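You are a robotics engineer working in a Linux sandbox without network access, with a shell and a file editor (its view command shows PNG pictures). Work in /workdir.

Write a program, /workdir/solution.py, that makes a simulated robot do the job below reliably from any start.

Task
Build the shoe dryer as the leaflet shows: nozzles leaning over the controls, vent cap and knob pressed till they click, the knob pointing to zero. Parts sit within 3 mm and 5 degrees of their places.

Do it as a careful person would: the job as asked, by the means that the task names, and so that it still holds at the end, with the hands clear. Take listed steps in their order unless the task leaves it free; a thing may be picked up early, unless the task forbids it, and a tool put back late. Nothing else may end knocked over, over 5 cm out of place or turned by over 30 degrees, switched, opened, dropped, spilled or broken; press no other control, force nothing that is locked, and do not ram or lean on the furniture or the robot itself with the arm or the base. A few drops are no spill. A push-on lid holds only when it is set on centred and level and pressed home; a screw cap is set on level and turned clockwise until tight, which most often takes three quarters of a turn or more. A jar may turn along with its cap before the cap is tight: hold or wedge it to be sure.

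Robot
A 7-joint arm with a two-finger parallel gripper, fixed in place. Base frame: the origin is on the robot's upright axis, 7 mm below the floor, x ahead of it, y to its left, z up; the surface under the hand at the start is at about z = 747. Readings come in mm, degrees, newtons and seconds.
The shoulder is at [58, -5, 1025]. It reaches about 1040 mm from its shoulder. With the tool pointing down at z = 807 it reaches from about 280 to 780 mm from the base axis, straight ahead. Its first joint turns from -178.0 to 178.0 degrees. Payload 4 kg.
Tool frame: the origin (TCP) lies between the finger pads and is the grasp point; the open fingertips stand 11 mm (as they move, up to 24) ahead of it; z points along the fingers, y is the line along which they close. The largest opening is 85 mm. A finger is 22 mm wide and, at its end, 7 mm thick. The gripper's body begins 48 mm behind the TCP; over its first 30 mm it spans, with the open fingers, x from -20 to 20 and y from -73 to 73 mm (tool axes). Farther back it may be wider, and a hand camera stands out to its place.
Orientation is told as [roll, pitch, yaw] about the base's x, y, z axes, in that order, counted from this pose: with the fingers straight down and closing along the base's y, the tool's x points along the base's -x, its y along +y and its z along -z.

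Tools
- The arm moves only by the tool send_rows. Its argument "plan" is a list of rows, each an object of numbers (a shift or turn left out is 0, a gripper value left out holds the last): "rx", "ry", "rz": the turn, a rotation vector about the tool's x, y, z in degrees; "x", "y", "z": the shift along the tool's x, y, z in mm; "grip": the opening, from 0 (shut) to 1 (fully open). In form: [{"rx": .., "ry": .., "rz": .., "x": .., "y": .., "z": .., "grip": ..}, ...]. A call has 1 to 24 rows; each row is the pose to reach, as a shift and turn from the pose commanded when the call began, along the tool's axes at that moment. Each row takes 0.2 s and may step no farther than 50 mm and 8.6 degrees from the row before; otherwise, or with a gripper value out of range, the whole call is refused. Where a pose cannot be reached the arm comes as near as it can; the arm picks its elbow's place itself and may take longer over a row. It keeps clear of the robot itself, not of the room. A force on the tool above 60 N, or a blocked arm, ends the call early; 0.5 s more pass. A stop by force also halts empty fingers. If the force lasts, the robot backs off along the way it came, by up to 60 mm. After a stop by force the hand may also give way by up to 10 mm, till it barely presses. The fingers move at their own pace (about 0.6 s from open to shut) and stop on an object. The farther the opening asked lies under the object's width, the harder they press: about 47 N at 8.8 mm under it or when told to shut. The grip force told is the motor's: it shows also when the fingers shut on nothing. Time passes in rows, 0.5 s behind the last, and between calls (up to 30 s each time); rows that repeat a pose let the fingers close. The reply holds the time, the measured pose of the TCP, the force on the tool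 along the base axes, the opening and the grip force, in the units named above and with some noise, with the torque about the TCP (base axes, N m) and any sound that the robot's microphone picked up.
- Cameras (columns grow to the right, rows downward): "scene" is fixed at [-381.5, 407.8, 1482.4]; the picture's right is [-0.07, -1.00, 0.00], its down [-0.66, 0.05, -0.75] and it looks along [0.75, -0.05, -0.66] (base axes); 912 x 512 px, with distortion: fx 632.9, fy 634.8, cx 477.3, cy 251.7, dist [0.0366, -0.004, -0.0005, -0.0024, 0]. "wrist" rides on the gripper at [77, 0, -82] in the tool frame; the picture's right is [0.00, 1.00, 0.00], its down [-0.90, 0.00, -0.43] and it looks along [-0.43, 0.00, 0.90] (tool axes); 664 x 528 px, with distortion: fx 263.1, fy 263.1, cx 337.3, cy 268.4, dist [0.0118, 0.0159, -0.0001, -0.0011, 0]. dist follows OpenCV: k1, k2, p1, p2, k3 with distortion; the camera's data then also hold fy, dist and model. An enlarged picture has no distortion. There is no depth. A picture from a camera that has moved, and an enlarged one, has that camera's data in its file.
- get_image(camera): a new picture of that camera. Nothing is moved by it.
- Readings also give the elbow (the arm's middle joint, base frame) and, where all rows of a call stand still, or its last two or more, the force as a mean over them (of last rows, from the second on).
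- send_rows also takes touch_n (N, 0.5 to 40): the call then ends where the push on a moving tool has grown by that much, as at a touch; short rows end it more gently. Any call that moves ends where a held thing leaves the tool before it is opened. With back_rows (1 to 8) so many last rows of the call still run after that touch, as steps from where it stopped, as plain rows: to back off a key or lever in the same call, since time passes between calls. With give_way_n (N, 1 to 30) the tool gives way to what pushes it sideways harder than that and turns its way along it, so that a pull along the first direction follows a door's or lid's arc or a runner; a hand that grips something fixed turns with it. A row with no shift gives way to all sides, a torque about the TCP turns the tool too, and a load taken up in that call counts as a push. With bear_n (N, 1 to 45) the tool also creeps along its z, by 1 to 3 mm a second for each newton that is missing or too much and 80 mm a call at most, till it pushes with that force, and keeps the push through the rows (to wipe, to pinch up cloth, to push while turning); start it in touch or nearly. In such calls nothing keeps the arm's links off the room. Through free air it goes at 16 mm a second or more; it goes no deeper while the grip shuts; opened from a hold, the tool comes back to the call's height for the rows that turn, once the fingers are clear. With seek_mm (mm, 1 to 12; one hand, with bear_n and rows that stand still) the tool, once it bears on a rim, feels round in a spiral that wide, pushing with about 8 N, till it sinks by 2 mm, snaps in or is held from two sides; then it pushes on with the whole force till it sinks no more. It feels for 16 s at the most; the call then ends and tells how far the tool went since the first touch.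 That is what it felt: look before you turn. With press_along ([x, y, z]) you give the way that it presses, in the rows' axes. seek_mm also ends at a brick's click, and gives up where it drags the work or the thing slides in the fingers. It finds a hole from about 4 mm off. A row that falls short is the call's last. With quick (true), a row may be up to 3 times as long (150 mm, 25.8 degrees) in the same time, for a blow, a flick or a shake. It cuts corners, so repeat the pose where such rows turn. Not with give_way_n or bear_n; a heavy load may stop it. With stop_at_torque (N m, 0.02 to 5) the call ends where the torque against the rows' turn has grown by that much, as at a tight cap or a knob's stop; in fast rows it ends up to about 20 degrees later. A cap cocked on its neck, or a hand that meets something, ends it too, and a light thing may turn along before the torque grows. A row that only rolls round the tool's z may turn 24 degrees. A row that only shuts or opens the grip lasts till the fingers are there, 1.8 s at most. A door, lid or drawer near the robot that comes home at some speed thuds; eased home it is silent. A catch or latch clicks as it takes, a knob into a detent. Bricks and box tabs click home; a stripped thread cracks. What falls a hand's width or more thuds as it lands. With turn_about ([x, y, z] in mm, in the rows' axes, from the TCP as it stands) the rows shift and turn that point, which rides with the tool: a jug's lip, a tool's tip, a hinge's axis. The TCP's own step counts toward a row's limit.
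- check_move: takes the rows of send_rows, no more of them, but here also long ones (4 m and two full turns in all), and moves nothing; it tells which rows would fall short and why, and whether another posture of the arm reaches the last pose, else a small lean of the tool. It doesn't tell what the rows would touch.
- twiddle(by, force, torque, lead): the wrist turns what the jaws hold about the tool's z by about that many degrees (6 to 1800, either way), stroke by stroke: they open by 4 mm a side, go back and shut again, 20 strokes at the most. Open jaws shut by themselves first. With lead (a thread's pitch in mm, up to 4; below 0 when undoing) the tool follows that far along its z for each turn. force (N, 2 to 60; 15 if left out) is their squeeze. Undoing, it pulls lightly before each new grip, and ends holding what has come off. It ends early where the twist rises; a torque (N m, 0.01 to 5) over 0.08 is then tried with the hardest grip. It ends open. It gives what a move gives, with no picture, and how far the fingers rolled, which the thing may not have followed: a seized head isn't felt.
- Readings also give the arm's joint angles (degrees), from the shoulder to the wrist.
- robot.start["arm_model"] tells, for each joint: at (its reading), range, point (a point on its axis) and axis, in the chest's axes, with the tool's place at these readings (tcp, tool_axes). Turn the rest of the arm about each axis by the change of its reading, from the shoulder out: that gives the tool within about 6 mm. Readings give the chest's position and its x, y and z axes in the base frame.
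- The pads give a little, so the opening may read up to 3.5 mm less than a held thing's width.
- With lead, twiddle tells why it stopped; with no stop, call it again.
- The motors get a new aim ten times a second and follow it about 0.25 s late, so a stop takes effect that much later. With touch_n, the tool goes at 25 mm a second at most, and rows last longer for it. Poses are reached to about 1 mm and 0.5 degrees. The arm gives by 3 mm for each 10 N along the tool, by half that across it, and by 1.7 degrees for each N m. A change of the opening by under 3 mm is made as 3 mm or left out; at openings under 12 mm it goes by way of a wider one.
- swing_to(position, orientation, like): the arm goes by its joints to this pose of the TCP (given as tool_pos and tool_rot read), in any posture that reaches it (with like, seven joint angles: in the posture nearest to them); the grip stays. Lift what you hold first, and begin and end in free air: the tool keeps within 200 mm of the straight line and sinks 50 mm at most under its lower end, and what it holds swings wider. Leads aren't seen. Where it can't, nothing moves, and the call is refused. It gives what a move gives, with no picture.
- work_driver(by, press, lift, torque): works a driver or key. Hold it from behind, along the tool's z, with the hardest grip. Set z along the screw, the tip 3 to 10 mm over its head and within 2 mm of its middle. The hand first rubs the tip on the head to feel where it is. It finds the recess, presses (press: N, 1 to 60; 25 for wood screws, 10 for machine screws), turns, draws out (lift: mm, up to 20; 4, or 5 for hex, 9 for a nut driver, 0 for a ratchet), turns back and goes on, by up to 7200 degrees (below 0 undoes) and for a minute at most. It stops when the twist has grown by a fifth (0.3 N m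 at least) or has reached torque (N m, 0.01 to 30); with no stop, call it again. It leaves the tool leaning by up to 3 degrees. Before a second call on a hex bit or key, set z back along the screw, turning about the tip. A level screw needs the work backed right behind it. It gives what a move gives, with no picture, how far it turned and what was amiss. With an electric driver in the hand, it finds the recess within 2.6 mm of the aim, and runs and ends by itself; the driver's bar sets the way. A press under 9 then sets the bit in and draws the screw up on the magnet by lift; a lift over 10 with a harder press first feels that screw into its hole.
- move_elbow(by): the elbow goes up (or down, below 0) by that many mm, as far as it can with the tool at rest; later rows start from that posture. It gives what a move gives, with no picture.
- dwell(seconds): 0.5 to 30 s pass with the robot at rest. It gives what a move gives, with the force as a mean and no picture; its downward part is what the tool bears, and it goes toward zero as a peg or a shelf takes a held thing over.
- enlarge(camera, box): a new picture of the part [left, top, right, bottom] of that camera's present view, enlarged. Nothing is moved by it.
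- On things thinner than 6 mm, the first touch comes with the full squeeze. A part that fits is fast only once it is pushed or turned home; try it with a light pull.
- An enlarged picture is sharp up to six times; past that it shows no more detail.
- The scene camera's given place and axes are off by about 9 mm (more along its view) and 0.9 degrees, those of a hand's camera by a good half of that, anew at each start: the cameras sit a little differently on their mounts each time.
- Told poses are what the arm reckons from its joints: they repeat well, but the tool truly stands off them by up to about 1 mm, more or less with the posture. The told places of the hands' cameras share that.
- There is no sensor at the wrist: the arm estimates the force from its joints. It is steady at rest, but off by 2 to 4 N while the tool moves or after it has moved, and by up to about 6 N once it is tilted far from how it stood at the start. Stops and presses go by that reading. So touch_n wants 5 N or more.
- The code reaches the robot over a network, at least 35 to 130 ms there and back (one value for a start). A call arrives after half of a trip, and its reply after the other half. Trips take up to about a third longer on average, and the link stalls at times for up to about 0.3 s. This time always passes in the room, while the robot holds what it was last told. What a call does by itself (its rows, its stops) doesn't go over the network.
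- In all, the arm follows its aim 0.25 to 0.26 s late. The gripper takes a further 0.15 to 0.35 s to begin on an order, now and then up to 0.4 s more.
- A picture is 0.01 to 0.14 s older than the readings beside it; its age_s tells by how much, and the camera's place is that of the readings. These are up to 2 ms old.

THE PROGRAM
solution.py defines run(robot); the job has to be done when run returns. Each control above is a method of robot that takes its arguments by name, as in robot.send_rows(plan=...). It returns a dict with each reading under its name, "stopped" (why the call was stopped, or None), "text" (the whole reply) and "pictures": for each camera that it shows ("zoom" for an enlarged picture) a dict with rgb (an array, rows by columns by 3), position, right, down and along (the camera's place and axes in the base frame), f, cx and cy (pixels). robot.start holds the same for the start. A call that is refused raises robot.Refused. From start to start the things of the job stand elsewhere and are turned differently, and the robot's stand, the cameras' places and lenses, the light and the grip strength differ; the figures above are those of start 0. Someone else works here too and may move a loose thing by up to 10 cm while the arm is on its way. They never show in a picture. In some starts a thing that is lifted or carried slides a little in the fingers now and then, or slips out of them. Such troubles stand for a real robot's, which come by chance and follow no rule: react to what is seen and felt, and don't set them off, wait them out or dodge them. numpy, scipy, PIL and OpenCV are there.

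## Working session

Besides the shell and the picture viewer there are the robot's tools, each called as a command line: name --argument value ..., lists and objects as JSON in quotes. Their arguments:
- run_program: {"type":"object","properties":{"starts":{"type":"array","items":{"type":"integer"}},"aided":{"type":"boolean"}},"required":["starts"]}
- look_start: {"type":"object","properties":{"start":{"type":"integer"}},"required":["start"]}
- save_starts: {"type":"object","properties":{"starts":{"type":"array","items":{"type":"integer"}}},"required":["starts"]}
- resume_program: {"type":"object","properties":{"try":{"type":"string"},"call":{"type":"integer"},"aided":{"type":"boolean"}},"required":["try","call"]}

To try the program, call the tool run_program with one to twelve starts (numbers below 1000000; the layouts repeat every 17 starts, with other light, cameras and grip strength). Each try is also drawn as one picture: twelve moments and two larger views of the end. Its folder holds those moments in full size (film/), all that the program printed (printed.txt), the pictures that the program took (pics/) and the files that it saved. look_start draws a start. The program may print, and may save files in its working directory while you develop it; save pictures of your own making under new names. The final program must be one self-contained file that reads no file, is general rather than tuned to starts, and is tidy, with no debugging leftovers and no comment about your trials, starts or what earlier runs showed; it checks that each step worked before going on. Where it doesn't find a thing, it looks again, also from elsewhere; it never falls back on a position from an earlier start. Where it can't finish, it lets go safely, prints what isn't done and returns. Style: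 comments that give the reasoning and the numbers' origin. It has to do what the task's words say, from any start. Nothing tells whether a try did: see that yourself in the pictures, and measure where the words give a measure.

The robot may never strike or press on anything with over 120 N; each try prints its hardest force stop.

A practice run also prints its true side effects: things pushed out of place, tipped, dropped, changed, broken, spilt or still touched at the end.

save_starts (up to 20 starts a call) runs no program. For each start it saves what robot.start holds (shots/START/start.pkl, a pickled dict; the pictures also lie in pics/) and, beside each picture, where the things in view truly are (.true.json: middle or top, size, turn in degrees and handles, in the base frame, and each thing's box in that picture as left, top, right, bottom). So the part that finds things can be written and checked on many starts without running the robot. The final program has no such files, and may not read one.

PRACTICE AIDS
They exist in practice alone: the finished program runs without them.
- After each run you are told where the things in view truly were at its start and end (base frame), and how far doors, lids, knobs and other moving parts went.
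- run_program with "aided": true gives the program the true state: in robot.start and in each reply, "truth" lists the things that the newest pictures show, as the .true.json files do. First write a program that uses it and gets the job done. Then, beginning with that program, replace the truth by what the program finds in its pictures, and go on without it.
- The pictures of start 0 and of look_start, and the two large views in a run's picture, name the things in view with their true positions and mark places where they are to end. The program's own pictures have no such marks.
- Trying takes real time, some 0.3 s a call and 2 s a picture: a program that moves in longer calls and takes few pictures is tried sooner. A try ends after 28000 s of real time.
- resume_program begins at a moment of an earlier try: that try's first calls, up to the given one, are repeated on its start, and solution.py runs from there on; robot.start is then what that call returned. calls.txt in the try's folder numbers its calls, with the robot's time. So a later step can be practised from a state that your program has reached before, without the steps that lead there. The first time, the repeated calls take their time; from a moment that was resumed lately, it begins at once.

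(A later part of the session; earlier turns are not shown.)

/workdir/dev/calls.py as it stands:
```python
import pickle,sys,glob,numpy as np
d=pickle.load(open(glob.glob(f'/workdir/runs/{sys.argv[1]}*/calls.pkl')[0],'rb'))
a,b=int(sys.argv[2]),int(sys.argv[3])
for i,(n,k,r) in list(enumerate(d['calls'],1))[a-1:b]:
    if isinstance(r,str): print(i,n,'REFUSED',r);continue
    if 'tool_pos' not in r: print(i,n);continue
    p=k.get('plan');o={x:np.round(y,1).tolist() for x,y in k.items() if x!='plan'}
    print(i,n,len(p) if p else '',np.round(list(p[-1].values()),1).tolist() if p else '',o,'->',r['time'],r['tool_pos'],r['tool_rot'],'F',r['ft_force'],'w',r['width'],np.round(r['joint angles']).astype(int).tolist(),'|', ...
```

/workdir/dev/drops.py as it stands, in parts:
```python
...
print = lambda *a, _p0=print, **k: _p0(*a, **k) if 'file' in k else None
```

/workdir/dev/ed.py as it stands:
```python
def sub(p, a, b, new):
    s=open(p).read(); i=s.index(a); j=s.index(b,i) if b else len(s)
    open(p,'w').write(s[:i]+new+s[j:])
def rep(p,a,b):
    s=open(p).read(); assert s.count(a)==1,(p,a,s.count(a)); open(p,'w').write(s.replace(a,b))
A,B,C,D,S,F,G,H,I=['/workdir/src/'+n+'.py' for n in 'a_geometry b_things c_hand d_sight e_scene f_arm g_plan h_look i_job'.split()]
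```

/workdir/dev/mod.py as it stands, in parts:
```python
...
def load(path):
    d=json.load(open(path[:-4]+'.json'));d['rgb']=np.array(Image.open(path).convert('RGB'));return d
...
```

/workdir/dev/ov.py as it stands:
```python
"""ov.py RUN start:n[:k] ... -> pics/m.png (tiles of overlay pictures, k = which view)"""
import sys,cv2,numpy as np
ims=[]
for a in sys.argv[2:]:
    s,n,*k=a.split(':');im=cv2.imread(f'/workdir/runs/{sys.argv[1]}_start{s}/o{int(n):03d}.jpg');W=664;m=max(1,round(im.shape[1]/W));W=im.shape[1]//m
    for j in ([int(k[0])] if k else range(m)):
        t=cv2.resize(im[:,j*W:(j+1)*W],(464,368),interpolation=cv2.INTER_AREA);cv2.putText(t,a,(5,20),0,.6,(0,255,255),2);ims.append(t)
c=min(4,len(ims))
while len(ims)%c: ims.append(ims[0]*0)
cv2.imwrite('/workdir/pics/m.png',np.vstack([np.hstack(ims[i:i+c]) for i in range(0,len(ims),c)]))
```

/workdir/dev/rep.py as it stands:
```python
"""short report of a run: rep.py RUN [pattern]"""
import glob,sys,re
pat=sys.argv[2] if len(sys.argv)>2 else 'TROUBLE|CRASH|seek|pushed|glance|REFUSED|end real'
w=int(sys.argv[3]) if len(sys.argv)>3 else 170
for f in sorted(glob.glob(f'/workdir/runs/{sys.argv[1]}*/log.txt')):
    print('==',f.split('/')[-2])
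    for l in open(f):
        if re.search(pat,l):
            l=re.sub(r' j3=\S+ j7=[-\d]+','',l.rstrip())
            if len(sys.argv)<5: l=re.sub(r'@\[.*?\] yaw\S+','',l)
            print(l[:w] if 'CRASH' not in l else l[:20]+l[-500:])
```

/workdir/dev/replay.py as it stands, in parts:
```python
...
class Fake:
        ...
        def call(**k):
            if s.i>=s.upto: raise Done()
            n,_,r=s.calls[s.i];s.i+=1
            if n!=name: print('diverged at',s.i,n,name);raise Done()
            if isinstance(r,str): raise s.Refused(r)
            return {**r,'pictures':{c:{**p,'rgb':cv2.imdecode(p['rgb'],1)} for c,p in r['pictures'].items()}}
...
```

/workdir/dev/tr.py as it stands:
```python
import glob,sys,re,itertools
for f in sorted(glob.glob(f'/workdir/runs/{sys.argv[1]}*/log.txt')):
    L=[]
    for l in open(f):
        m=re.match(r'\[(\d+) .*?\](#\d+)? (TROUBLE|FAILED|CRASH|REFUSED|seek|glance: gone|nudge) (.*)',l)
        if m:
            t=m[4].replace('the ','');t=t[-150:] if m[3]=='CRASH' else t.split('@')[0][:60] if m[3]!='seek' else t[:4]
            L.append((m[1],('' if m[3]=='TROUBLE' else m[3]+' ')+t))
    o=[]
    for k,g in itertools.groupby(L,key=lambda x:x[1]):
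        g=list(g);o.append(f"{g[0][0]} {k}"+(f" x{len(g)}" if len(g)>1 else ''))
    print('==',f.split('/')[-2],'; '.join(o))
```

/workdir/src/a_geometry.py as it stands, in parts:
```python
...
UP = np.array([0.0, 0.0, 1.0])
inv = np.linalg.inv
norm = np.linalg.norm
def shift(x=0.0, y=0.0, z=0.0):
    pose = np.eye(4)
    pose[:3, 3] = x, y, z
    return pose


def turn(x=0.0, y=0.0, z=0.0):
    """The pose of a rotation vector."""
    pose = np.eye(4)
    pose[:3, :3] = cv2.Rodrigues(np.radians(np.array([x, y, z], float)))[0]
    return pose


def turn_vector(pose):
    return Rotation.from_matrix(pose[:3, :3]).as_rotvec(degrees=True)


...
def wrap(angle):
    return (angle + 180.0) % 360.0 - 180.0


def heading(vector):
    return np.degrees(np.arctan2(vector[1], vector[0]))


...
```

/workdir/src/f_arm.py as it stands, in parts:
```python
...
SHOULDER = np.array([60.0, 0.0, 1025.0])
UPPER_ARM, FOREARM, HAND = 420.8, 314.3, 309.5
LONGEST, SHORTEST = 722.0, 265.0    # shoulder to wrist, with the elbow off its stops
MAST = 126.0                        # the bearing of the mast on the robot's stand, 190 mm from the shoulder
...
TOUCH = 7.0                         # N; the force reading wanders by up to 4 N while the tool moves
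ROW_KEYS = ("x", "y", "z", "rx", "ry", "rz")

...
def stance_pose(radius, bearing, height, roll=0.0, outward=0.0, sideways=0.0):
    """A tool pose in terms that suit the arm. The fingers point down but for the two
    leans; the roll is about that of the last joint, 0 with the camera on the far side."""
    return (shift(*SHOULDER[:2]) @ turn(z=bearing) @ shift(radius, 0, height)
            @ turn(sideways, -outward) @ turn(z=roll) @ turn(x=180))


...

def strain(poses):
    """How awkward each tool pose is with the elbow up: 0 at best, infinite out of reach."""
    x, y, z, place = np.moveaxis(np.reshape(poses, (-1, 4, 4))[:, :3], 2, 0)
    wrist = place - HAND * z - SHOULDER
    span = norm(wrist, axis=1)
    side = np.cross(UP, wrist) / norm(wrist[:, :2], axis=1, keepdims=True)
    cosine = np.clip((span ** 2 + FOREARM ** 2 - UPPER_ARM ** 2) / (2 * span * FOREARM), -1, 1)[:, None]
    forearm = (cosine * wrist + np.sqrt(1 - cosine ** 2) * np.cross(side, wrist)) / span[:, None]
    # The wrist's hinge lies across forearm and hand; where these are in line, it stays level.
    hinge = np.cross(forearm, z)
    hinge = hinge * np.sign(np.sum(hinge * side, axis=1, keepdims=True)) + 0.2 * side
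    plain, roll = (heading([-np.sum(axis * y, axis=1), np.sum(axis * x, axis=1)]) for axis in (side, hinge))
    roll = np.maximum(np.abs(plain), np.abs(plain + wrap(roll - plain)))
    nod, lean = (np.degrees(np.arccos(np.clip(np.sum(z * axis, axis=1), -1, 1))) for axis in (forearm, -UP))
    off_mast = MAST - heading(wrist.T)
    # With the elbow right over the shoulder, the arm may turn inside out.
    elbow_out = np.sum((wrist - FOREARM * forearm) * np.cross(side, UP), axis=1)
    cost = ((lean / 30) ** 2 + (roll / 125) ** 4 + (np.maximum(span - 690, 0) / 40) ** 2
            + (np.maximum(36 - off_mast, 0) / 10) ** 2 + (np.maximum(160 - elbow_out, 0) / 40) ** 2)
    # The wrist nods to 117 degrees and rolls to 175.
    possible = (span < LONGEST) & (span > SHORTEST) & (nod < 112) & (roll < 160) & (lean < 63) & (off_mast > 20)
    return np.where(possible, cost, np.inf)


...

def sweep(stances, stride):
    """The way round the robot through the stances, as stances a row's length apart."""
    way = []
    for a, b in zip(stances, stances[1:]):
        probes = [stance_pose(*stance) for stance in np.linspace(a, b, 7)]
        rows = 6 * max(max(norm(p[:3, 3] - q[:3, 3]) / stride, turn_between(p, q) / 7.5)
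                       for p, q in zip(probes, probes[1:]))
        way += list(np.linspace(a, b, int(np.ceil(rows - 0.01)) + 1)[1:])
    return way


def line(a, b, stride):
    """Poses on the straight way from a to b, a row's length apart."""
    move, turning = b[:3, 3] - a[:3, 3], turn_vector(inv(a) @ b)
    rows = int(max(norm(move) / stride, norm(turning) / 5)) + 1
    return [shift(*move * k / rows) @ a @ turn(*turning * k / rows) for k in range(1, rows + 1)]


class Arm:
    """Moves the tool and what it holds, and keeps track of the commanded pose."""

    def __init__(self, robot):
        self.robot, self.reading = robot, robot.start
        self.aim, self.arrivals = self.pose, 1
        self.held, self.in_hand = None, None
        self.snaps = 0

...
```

View /workdir/start0/pics/000_scene.png

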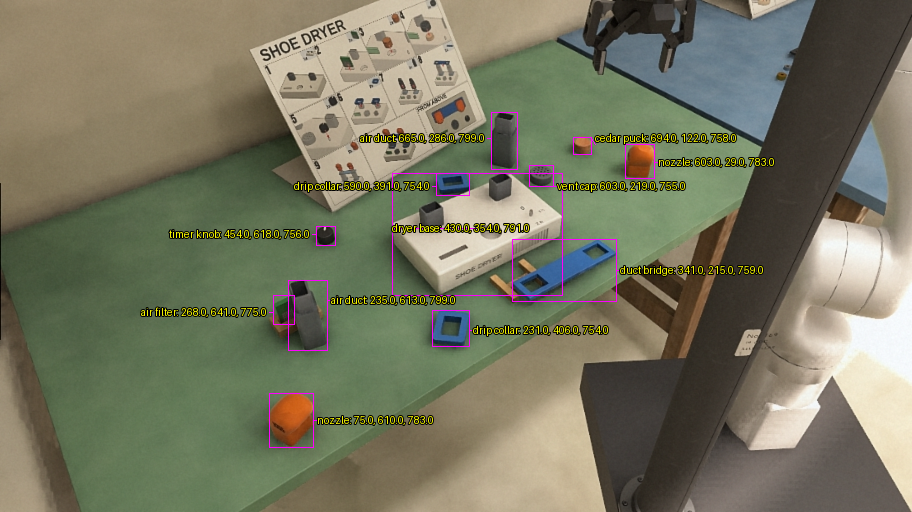

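```bash
cd /workdir && cat > dev/slips.py <<'EOF'
"""what lay where after real slips"""
import pickle,glob,sys,numpy as np
for f in sorted(glob.glob(f'/workdir/runs/{sys.argv[1]}*/calls.pkl')):
    d=pickle.load(open(f,'rb'));C=d['calls']
    for i,(n,k,r) in enumerate(C):
        if isinstance(r,dict) and 'left the tool' in (r.get('stopped') or ''):
            prev=[c[2] for c in C[:i] if isinstance(c[2],dict) and 'width' in c[2]][-1]
            nxt=[c[2]['truth'] for c in C[i:i+12] if isinstance(c[2],dict) and c[2].get('truth') and c[2].get('pictures')]
            near=''
            if nxt:
                T=[t for t in nxt[-1] if t['tilt']>3 and t['name']!='leaflet']
                near=[(t['name'],np.round(t['centre']).tolist(),t['tilt']) for t in T]
            print(f.split('/')[-2],i+1,'w',prev['width'],'at',r['tool_pos'],r.get('heard'),near)
EOF
python dev/slips.py 0; python dev/tr.py 011
```

```text
009_start16 172 w 43.6 at [536.9, 195.1, 936.6] thud 
010_start0 266 w 46.0 at [551.1, 213.3, 949.9] thud [('nozzle', [637.0, 300.0, 769.0], 96)]
011_start3 280 w 33.6 at [622.4, 319.9, 885.7] None [('duct bridge', [214.0, 345.0, 757.0], 7), ('air filter', [192.0, 497.0, 753.0], 100), ('cedar puck', [590.0, 349.0, 752.0], 180)]
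011_start3 757 w 44.0 at [244.0, 377.3, 867.2] None [('air duct', [198.0, 511.0, 766.0], 90), ('duct bridge', [246.0, 377.0, 752.0], 20), ('air filter', [182.0, 500.0, 745.0], 90), ('cedar puck', [318.0, 399.0, 792.0], 180)]
011_start5 430 w 56.5 at [378.0, 236.5, 772.9] None []
== 011_start10 31 air filter DROPPED; 150 arm did not get there (out of reach); 151 FAILED arm did not get there (out of reach) timer knob; 163 drip collar DROPPED; 339 nozzle DROPPED; 498 FAILED nozzle could not be fitted nozzle
== 011_start12 51 cedar puck DROPPED; 85 vent cap DROPPED; 132 timer knob DROPPED; 147 hand has no room to take timer knob x11; 208 FAILED timer knob could not be fitted timer knob; 220 drip collar DROPPED; 340 duct bridge DROPPED; 351 fingers did not close on duct bridge x3; 379 hand has no room to take duct bridge; 390 fingers did not close on duct bridge; 396 hand has no room to take duct bridge x2; 413 fingers did not close on duct bridge; 419 hand has no room to take duct bridge x3; 432 FAILED duct bridge could not be fitted duct bridge; 466 nozzle DROPPED; 626 FAILED nozzle could not be fitted nozzle
== 011_start3 30 air filter DROPPED; 83 air filter is nowhere to be seen x3; 221 fingers did not close on air filter; 227 glance: gone drip collar; 231 hand has no room to take air filter x7; 268 FAILED air filter could not be fitted air filter; 280 cedar puck slipped out of fingers; 332 vent cap DROPPED; 346 camera cannot be brought to look there x4; 422 base had to be found anew x2; 455 camera cannot be brought to look there x2; 517 hand has no room to take vent cap x2; 530 arm did not get there (out of reach); 531 FAILED vent cap could not be fitted vent cap; 544 timer knob DROPPED; 554 camera cannot be brought to look there; 653 air duct DROPPED; 663 hand has no room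 to take air duct x11; 724 FAILED air duct could not be fitted air duct; 757 duct bridge slipped out of fingers; 764 hand has no room to take duct bridge x11; 835 FAILED duct bridge could not be fitted duct bridge; 1011 FAILED nozzle could not be fitted nozzle
== 011_start5 69 vent cap is no longer where it was; 86 vent cap DROPPED; 112 seek 11.8; 118 seek 11.3; 124 seek 11.6; 124 vent cap does not go in; 153 seek 11.3; 159 seek 11.1; 165 seek 11.4; 165 vent cap does not go in; 193 seek 9.27; 196 vent cap has shifted too far in fingers; 224 seek 3.94; 315 drip collar DROPPED x2; 431 fingers did not close on duct bridge; 432 FAILED arm did not get there (out of reach) duct bridge; 444 nozzle DROPPED; 605 FAILED nozzle could not be fitted nozzle; 618 nozzle DROPPED; 648 nozzle is nowhere to be seen x11; 959 FAILED nozzle could not be fitted nozzle
== 011_start7 32 air filter DROPPED; 61 cedar puck is no longer where it was; 78 cedar puck DROPPED; 112 vent cap DROPPED; 174 arm did not get there (out of reach); 175 FAILED arm did not get there (out of reach) vent cap; 176 arm did not get there (out of reach); 178 FAILED arm did not get there (out of reach) timer knob; 179 arm did not get there (out of reach); 180 FAILED arm did not get there (out of reach) drip collar; 181 arm did not get there (out of reach); 182 FAILED arm did not get there (out of reach) drip collar; 183 arm did not get there (out of reach); 184 FAILED arm did not get there (out of reach) air duct; 185 arm did not get there (out of reach); 186 FAILED arm did not get there (out of reach) air duct; 187 arm did not get there (out of reach); 188 FAILED arm did not get there (out of reach) duct bridge; 189 arm did not get there (out of reach); 190 FAILED arm did not get there (out of reach) nozzle; 191 arm did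 not get there (out of reach); 192 FAILED arm did not get there (out of reach) nozzle
== 011_start9 52 cedar puck DROPPED; 129 seek 4.84; 144 base had to be found anew; 172 arm did not get there (out of reach); 173 FAILED arm did not get there (out of reach) timer knob; 185 drip collar DROPPED x2; 260 air duct DROPPED; 277 air duct is no longer where it was x2; 363 air duct DROPPED; 443 duct bridge DROPPED; 482 nozzle DROPPED
```

```bash
cd /workdir && cp -r src dev/src_011 && PYTHONPATH=dev python - <<'EOF'
from ed import *
sub(F,'def strain(poses):','def sweep(','''def dot(u, v):
    return np.sum(u * v, axis=-1)


class Posture:
    """The arm's shape for each of some tool poses, with the elbow up."""

    def __init__(self, poses):
        x, y, z, place = np.moveaxis(np.reshape(poses, (-1, 4, 4))[:, :3], 2, 0)
        wrist = place - HAND * z - SHOULDER
        self.span = span = norm(wrist, axis=1)
        side = np.cross(UP, wrist) / norm(wrist[:, :2], axis=1, keepdims=True)
        cosine = np.clip((span ** 2 + FOREARM ** 2 - UPPER_ARM ** 2) / (2 * span * FOREARM), -1, 1)[:, None]
        forearm = (cosine * wrist + np.sqrt(1 - cosine ** 2) * np.cross(side, wrist)) / span[:, None]
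        hinge = np.cross(forearm, z)
        self.bend = dot(hinge, side)    # the sine of how far the hand is bent in from the forearm's line
        # The last joint's roll counts from the wrist's hinge, which stays level where there is no bend.
        plain, roll = (heading([-dot(axis, y), dot(axis, x)]) for axis in (side, hinge + 0.2 * side))
        self.roll = np.maximum(np.abs(plain), np.abs(plain + wrap(roll - plain)))
        self.nod, self.lean = (np.degrees(np.arccos(np.clip(dot(z, axis), -1, 1))) for axis in (forearm, -UP))
        self.off_mast = MAST - heading(wrist.T)
        self.elbow_out = dot(wrist - FOREARM * forearm, np.cross(side, UP))


def strain(poses):
    """How awkward each tool pose is: 0 at best, infinite out of reach."""
    def beyond(amount, scale):
        return (np.maximum(amount, 0) / scale) ** 2

    arm = Posture(poses)
    # With the elbow right over the shoulder or the hand bent outward, the arm may turn inside out.
    cost = ((arm.lean / 30) ** 2 + (arm.roll / 125) ** 4 + beyond(arm.span - 690, 40)
            + beyond(36 - arm.off_mast, 10) + beyond(160 - arm.elbow_out, 40) + beyond(0.15 - arm.bend, 0.15))
    # The wrist nods to 117 degrees and rolls to 175.
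    possible = ((arm.span < LONGEST) & (arm.span > SHORTEST) & (arm.nod < 112) & (arm.roll < 160)
                & (arm.lean < 80) & (arm.off_mast > 20) & (arm.bend > -0.15))
    return np.where(possible, cost, np.inf)


def within_reach(stance):
    """The stance, leaning outward no less than the arm's length needs and no more than the wrist allows."""
    stance = np.array(stance, float)
    while Posture(stance_pose(*stance)).bend < -0.15 and stance[4] > 0:
        stance[4] -= 2
    while Posture(stance_pose(*stance)).span > LONGEST and stance[4] < 75:
        stance[4] += 2
    return stance


''')
sub(F,'def line(a, b, stride):','class Arm:','''def line(a, b, stride):
    """Poses on the straight way from a to b, a row's length apart. They fit into one call,
    because a touch is only told by the force's growth within a call."""
    move, turning = b[:3, 3] - a[:3, 3], turn_vector(inv(a) @ b)
    rows = int(max(min(norm(move) / stride, ROWS - 1), norm(turning) / 5)) + 1
    return [shift(*move * k / rows) @ a @ turn(*turning * k / rows) for k in range(1, rows + 1)]


''')
rep(F,'ROW_KEYS = ("x", "y", "z", "rx", "ry", "rz")','ROWS, ROW_KEYS = 24, ("x", "y", "z", "rx", "ry", "rz")')
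EOF
python dev/calls.py 011_start10 146 152; python dev/calls.py 011_start9 168 173;  python dev/calls.py 011_start5 429 433; python dev/calls.py 011_start7 172 177; python dev/calls.py 010_start0 265 268
```

```text
146 send_rows 13 [0.0, -0.0, 24.2, -0.0, -0.0, 0.0] {'touch_n': 7.0} -> 260.6 [392.9, 426.9, 838.3] [0.1, 0.0, -62.3] F [0.1, 0.4, 2.3] w 0.0 [48, 43, -7, 83, 6, 54, 61] |   stopped in row 11: the force on the tool changed by as much as was asked; the commanded pose now lies on the r
147 send_rows 22 [-0.0, -0.0, 21.4, 0.0, -0.0, 0.0] {'touch_n': 25} -> 264.6 [393.1, 427.0, 838.2] [0.3, 0.0, -62.3] F [0.3, -0.4, 4.1] w 0.0 [48, 43, -7, 83, 6, 54, 61] |   stopped in row 17: the force on the tool changed by as much as was asked; the commanded pose now lies on the r
148 send_rows 24 [0.0, -0.1, 23.6, -0.0, 0.0, 0.0] {'touch_n': 40} -> 269.9 [392.9, 427.0, 836.9] [0.7, 0.0, -62.4] F [-5.7, -9.9, 40.9] w 0.0 [48, 43, -7, 83, 6, 53, 60] |  snap 
149 send_rows 7 [0.0, -0.0, 6.9, -0.0, 0.0, 0.0] {'touch_n': 40} -> 271.9 [392.9, 427.0, 836.8] [0.8, 0.0, -62.4] F [-8.0, -13.1, 52.5] w 0.0 [48, 43, -7, 83, 7, 53, 60] |   
150 send_rows 3 [0.0, 0.1, -20.0, -0.0, 0.0, 0.0] {} -> 273.1 [392.8, 426.9, 837.0] [0.5, 0.0, -62.4] F [-1.6, -4.1, 19.7] w 0.0 [48, 43, -7, 83, 7, 53, 60] |   
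151 send_rows 5 [0.0, 0.3, -40.0, 0.0, 0.0, -0.0] {} -> 274.7 [392.5, 426.5, 867.3] [0.3, -0.1, -62.3] F [1.1, 1.5, -0.5] w 0.0 [47, 41, -8, 81, 6, 58, 61] |   
152 send_rows 11 [-156.1, 54.4, -44.7, 0.3, -0.0, 54.1, 1.0] {} -> 277.6 [514.0, 314.5, 912.7] [-0.3, 0.0, -116.4] F [0.5, 1.7, -0.4] w 85.0 [38, 39, 6, 75, -5, 66, 32] |   
168 send_rows 13 [0.0, -0.0, 24.2, -0.0, 0.0, -0.0] {'touch_n': 7.0} -> 314.9 [510.5, 481.4, 840.7] [0.2, -0.2, -151.0] F [1.3, 0.1, 2.1] w 0.0 [47, 59, -1, 48, 1, 73, -18] |   stopped in row 11: the force on the tool changed by as much as was asked; the commanded pose now lies on the r
169 send_rows 22 [0.1, -0.1, 21.3, 0.0, -0.0, 0.0] {'touch_n': 25} -> 319.6 [510.7, 481.5, 840.6] [0.2, -0.1, -151.0] F [0.5, -1.0, 3.0] w 0.0 [47, 59, -1, 48, 1, 73, -18] |   stopped in row 20: the force on the tool changed by as much as was asked; the commanded pose now lies on the r
170 send_rows 24 [0.0, -0.1, 23.5, 0.0, 0.0, 0.0] {'touch_n': 40} -> 324.9 [510.3, 481.2, 839.2] [0.1, 0.1, -150.9] F [-7.2, -9.0, 32.1] w 0.0 [47, 59, -1, 49, 1, 72, -18] |  snap 
171 send_rows 7 [0.0, -0.0, 6.8, 0.0, 0.0, 0.0] {'touch_n': 40} -> 326.9 [510.2, 481.3, 839.2] [0.1, 0.2, -151.0] F [-10.0, -12.0, 41.4] w 0.0 [47, 59, -1, 49, 1, 72, -18] |   
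172 send_rows 3 [-0.0, 0.1, -20.0, 0.0, 0.0, 0.0] {} -> 328.1 [510.3, 481.2, 839.3] [0.2, 0.0, -151.0] F [-2.4, -3.8, 14.8] w 0.0 [47, 59, -1, 49, 1, 73, -18] |   
173 send_rows 5 [0.0, 0.1, -40.0, -0.0, -0.0, -0.0] {} -> 329.7 [510.9, 481.6, 869.8] [0.2, -0.1, -151.0] F [0.9, 0.5, -0.4] w 0.0 [47, 57, -1, 46, 1, 77, -18] |   
429 send_rows 7 [-0.1, -1.0, 26.4, 0.0, -0.0, 0.0] {'touch_n': 7.0} -> 891.1 [378.1, 235.9, 763.9] [-19.3, 0.1, 121.4] F [0.3, -0.4, 1.2] w 56.5 [41, 36, 4, 136, 1, -10, -98] |   
430 send_rows 1 [0.0] {} -> 892.9 [378.0, 236.5, 772.9] [-19.4, -0.1, 121.3] F [-1.4, -1.2, 0.7] w 0.0 [41, 34, 4, 135, 1, -8, -98] |   stopped in row 1: the held thing left the tool; the commanded pose is now the measured one
431 send_rows 1 [0.7] {} -> 894.3 [378.5, 236.9, 772.4] [-19.5, -0.1, 121.3] F [0.0, -0.6, 0.1] w 55.4 [41, 34, 4, 135, 1, -9, -98] |   
432 send_rows 5 [0.0, -13.3, -37.7, -0.0, 0.0, 0.0] {} -> 896.0 [378.7, 236.3, 812.6] [-19.5, -0.1, 121.3] F [1.9, -3.1, -0.1] w 55.4 [42, 27, 5, 134, 0, 0, -97] |   
433 send_rows 16 [-196.8, -80.7, -111.6, -17.6, -10.6, -62.0, 1.0] {} -> 899.9 [308.9, 424.2, 945.4] [0.0, 0.2, -176.3] F [0.6, -0.2, 1.3] w 85.3 [51, 31, -14, 86, 8, 65, -63] |   
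172 send_rows 5 [21.5, -1.7, -12.7, 0.0, 0.0, -0.0] {} -> 315.9 [-73.1, 563.0, 781.5] [-7.6, 59.3, -59.5] F [1.0, 0.8, -0.3] w 43.7 [80, 58, -6, 122, 45, -56, -1] |   
173 send_rows 24 [-101.2, 306.5, -289.9, -31.0, -5.8, 109.6] {} -> 321.3 [355.8, 510.6, 821.8] [-34.0, -9.0, -168.5] F [1.0, 0.1, -0.7] w 43.7 [49, 46, 9, 93, 119, -47, -168] |   
174 send_rows 15 [149.6, 142.3, -145.3, -7.0, 1.5, 67.1] {} -> 323.3 [407.2, 479.1, 827.8] [-28.2, -16.8, 177.1] F [1.0, 0.8, -0.5] w 43.7 [71, 62, 63, 89, 93, -86, -175] |   
175 send_rows 5 [-11.6, -18.1, -33.7, -0.0, 0.0, 0.0] {} -> 324.1 [406.2, 480.0, 832.7] [-28.2, -16.7, 177.1] F [0.9, -0.1, 0.2] w 43.7 [71, 62, 65, 89, 93, -87, -176] |   
176 send_rows 20 [-334.2, 83.9, 7.5, -32.1, 7.8, -36.5, 1.0] {} -> 327.3 [203.4, 478.0, 870.9] [-12.9, -7.1, -165.4] F [-1.3, 0.1, -1.0] w 85.2 [109, 68, 94, 100, 100, -98, -175] |   
177 send_rows 5 [-4.9, -8.9, -38.7, 0.0, -0.0, 0.0] {} -> 328.9 [203.3, 478.0, 910.8] [-12.9, -7.0, -165.4] F [0.9, -0.7, 0.2] w 85.2 [107, 75, 110, 97, 95, -115, -175] |   
265 send_rows 5 [0.0, -0.0, -25.0, -0.0, 0.0, -0.0] {} -> 507.5 [607.0, 28.6, 827.3] [-0.1, 0.3, 172.2] F [0.1, -1.7, -3.0] w 46.0 [-3, 45, -10, 82, 8, 53, -17] |   
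266 send_rows 20 [-155.0, -261.2, -167.0, 0.2, 0.0, -38.4] {} -> 510.6 [551.1, 213.3, 949.9] [0.1, 0.4, -163.7] F [-0.3, -1.2, 0.0] w 26.4 [14, 36, -16, 76, 10, 70, -15] |  thud stopped in row 13: the held thing left the tool; the commanded pose is now the measured one
267 send_rows 5 [0.3, 0.1, -40.0, 0.0, -0.0, 0.0] {} -> 512.4 [550.9, 213.7, 989.8] [0.0, 0.4, -163.7] F [0.4, -2.6, -2.1] w 0.0 [14, 34, -17, 71, 10, 76, -14] |   
268 send_rows 9 [-14.6, -93.4, -118.0, -0.0, -0.4, 0.1, 1.0] {} -> 514.9 [510.2, 298.5, 1107.5] [0.1, 0.2, -163.8] F [-0.6, -3.9, -1.1] w 85.2 [26, 34, -17, 50, 9, 97, -23] |   
```

```bash
cd /workdir && python dev/rep.py 011_start3 'recognise air filter' 150 | head -14; python dev/rep.py 011_start5 'recognise vent cap' 150 | head -8;  python dev/rep.py 011_start12 'recognise timer' 150 | head -5; python dev/rep.py 011_start3 'recognise vent cap|recognise timer' 150 | head -24
```

```text
== 011_start3
[22 54s]#4 recognise air filter tilt0.4 ERR[-0.7, -0.6, -0.7] 0.3 t0 0.91 0.50 False
[35 74s]#6 recognise air filter tilt70.4 ERR[5.0, -16.3, -0.4] 60.0 t100 0.52 0.62 True
[40 84s]#8 recognise air filter tilt7.6 ERR[7.2, -10.9, 3.3] 1.6 t100 0.43 0.56 True
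[44 94s]#10 recognise air filter tilt40.0 ERR[2.3, -11.8, 19.5] -9.3 t100 0.37 0.52 True
[57 124s]#12 recognise air filter tilt23.9 ERR[6.9, -20.9, -6.7] 5.2 t100 0.44 0.41 True
[70 156s]#14 recognise air filter tilt73.8 ERR[5.9, -17.0, -5.2] 65.0 t100 0.51 0.51 True
[83 184s]#16 recognise air filter tilt47.0 ERR[4.1, -16.7, -15.6] 23.3 t100 0.48 0.36 True
[88 196s]#17 recognise air filter tilt4.5 ERR[15.6, 9.2, 10.6] 88.1 t100 0.54 0.21 True
[93 206s]#19 recognise air filter tilt22.2 ERR[7.1, -16.8, -17.5] 7.4 t100 0.44 0.38 True
[97 215s]#21 recognise air filter tilt15.2 ERR[3.9, -15.9, -4.2] 0.1 t100 0.50 0.63 True
[101 224s]#22 recognise air filter tilt155.6 ERR[2.2, -10.5, 2.2] 9.4 t100 0.48 0.31 True
[114 254s]#24 recognise air filter tilt46.2 ERR[4.1, -16.8, -15.6] 22.8 t100 0.47 0.35 True
[127 285s]#26 recognise air filter tilt87.3 ERR[4.9, -17.2, -4.5] 89.3 t100 0.51 0.48 True
== 011_start5
[66 124s]#12 recognise vent cap tilt3.6 ERR[0.9, 0.1, 0.1] -5.8 t0 0.89 0.76 False
[74 135s]#14 recognise vent cap tilt3.8 ERR[1.4, 0.5, -1.8] -4.5 t0 0.99 0.59 False
[78 143s]#15 recognise vent cap tilt2.8 ERR[1.0, -0.8, -0.4] -9.9 t0 0.94 0.78 False
[91 164s]#17 recognise vent cap tilt179.0 ERR[1.0, 0.6, 1.5] -10.1 t180 0.78 0.69 True
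[95 172s]#18 recognise vent cap tilt0.6 ERR[1.0, 0.5, 1.9] -14.4 t180 0.98 0.75 True
[135 281s]#24 recognise vent cap tilt0.2 ERR[0.5, -0.1, 1.9] 9.5 t180 0.94 0.77 False
[175 391s]#30 recognise vent cap tilt20.7 ERR[2.3, 0.0, -2.7] 6.4 t180 0.64 0.64 False
== 011_start12
[124 216s]#23 recognise timer knob tilt0.1 ERR[0.2, 0.8, -1.2] 146.8 t0 0.73 0.70 False
[137 235s]#25 recognise timer knob tilt73.9 ERR[-5.8, -33.5, 68.5] -66.8 t85 0.39 0.40 True
[141 242s]#26 recognise timer knob tilt82.0 ERR[13.0, -101.9, 36.0] 87.1 t85 0.36 0.55 True
[146 250s]#28 recognise timer knob tilt85.5 ERR[-0.1, 0.3, -1.2] -18.7 t85 0.91 0.69 True
== 011_start3
[324 688s]#66 recognise vent cap tilt9.1 ERR[-0.3, -0.7, -1.7] 4.2 t0 0.86 0.78 False
[337 707s]#68 recognise vent cap tilt31.6 ERR[0.3, -2.1, 2.5] -3.0 t0 0.55 0.00 True
[342 712s]#70 recognise vent cap tilt4.3 ERR[-0.4, 0.4, -0.7] -6.1 t0 0.91 0.00 True
[346 719s]#72 recognise vent cap tilt95.8 ERR[-190.4, -343.8, -340.1] -6.9 t0 0.35 0.22 True
[351 729s]#73 recognise vent cap tilt20.1 ERR[-206.3, -360.5, -59.1] 9.0 t0 0.12 -0.01 True
[356 736s]#75 recognise vent cap tilt57.0 ERR[-106.9, -336.8, -266.2] -14.1 t0 0.40 0.23 True
[361 744s]#76 recognise vent cap tilt27.1 ERR[-94.1, -333.5, -59.8] -10.0 t0 0.14 -0.01 True
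[366 750s]#78 recognise vent cap tilt86.0 ERR[-66.6, -277.7, -52.7] 11.1 t0 0.29 0.07 True
[370 759s]#80 recognise vent cap tilt63.7 ERR[-311.8, -239.1, -285.5] -14.7 t0 0.57 0.27 True
[375 769s]#81 recognise vent cap tilt67.1 ERR[-330.5, -245.4, -51.1] 13.0 t0 0.34 -0.00 True
[380 775s]#83 recognise vent cap tilt54.0 ERR[-253.0, -349.1, -329.8] -3.9 t0 0.32 0.25 True
[385 785s]#84 recognise vent cap tilt59.2 ERR[-256.6, -362.5, -51.1] 3.3 t0 0.19 -0.10 True
[398 812s]#86 recognise vent cap tilt24.5 ERR[-0.6, 0.5, -0.1] 5.0 t0 0.71 0.00 True
[402 820s]#88 recognise vent cap tilt67.4 ERR[-330.4, -38.4, 51.3] 12.6 t0 0.61 0.29 True
[406 828s]#89 recognise vent cap tilt67.1 ERR[-327.0, -46.1, 38.6] 12.3 t0 0.40 0.19 True
[410 836s]#91 recognise vent cap tilt68.2 ERR[-126.8, -22.1, -91.3] 9.8 t0 1.00 0.30 True
[428 875s]#93 recognise vent cap tilt112.2 ERR[-125.9, -20.1, -90.1] -0.1 t0 0.00 0.27 True
[446 912s]#95 recognise vent cap tilt67.7 ERR[-127.1, -11.1, -76.7] -14.2 t0 1.00 0.15 True
[451 920s]#97 recognise vent cap tilt20.7 ERR[-0.5, 0.5, -0.1] 9.9 t0 0.74 0.00 True
[455 927s]#99 recognise vent cap tilt62.1 ERR[-270.7, -256.8, -256.8] 12.8 t0 0.52 0.26 True
[460 937s]#100 recognise vent cap tilt59.4 ERR[-262.6, -253.4, -35.3] 10.5 t0 0.18 0.00 True
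[465 942s]#102 recognise vent cap tilt62.5 ERR[-278.1, -231.8, -227.4] 13.0 t0 0.54 0.23 True
[470 952s]#103 recognise vent cap tilt52.5 ERR[-268.5, -260.5, -74.4] 8.1 t0 0.56 0.00 True
```

```bash
cd /workdir && python dev/ov.py 011 3:6 5:17 5:15:0 12:28 3:70:0
```

```text
(no output)
```

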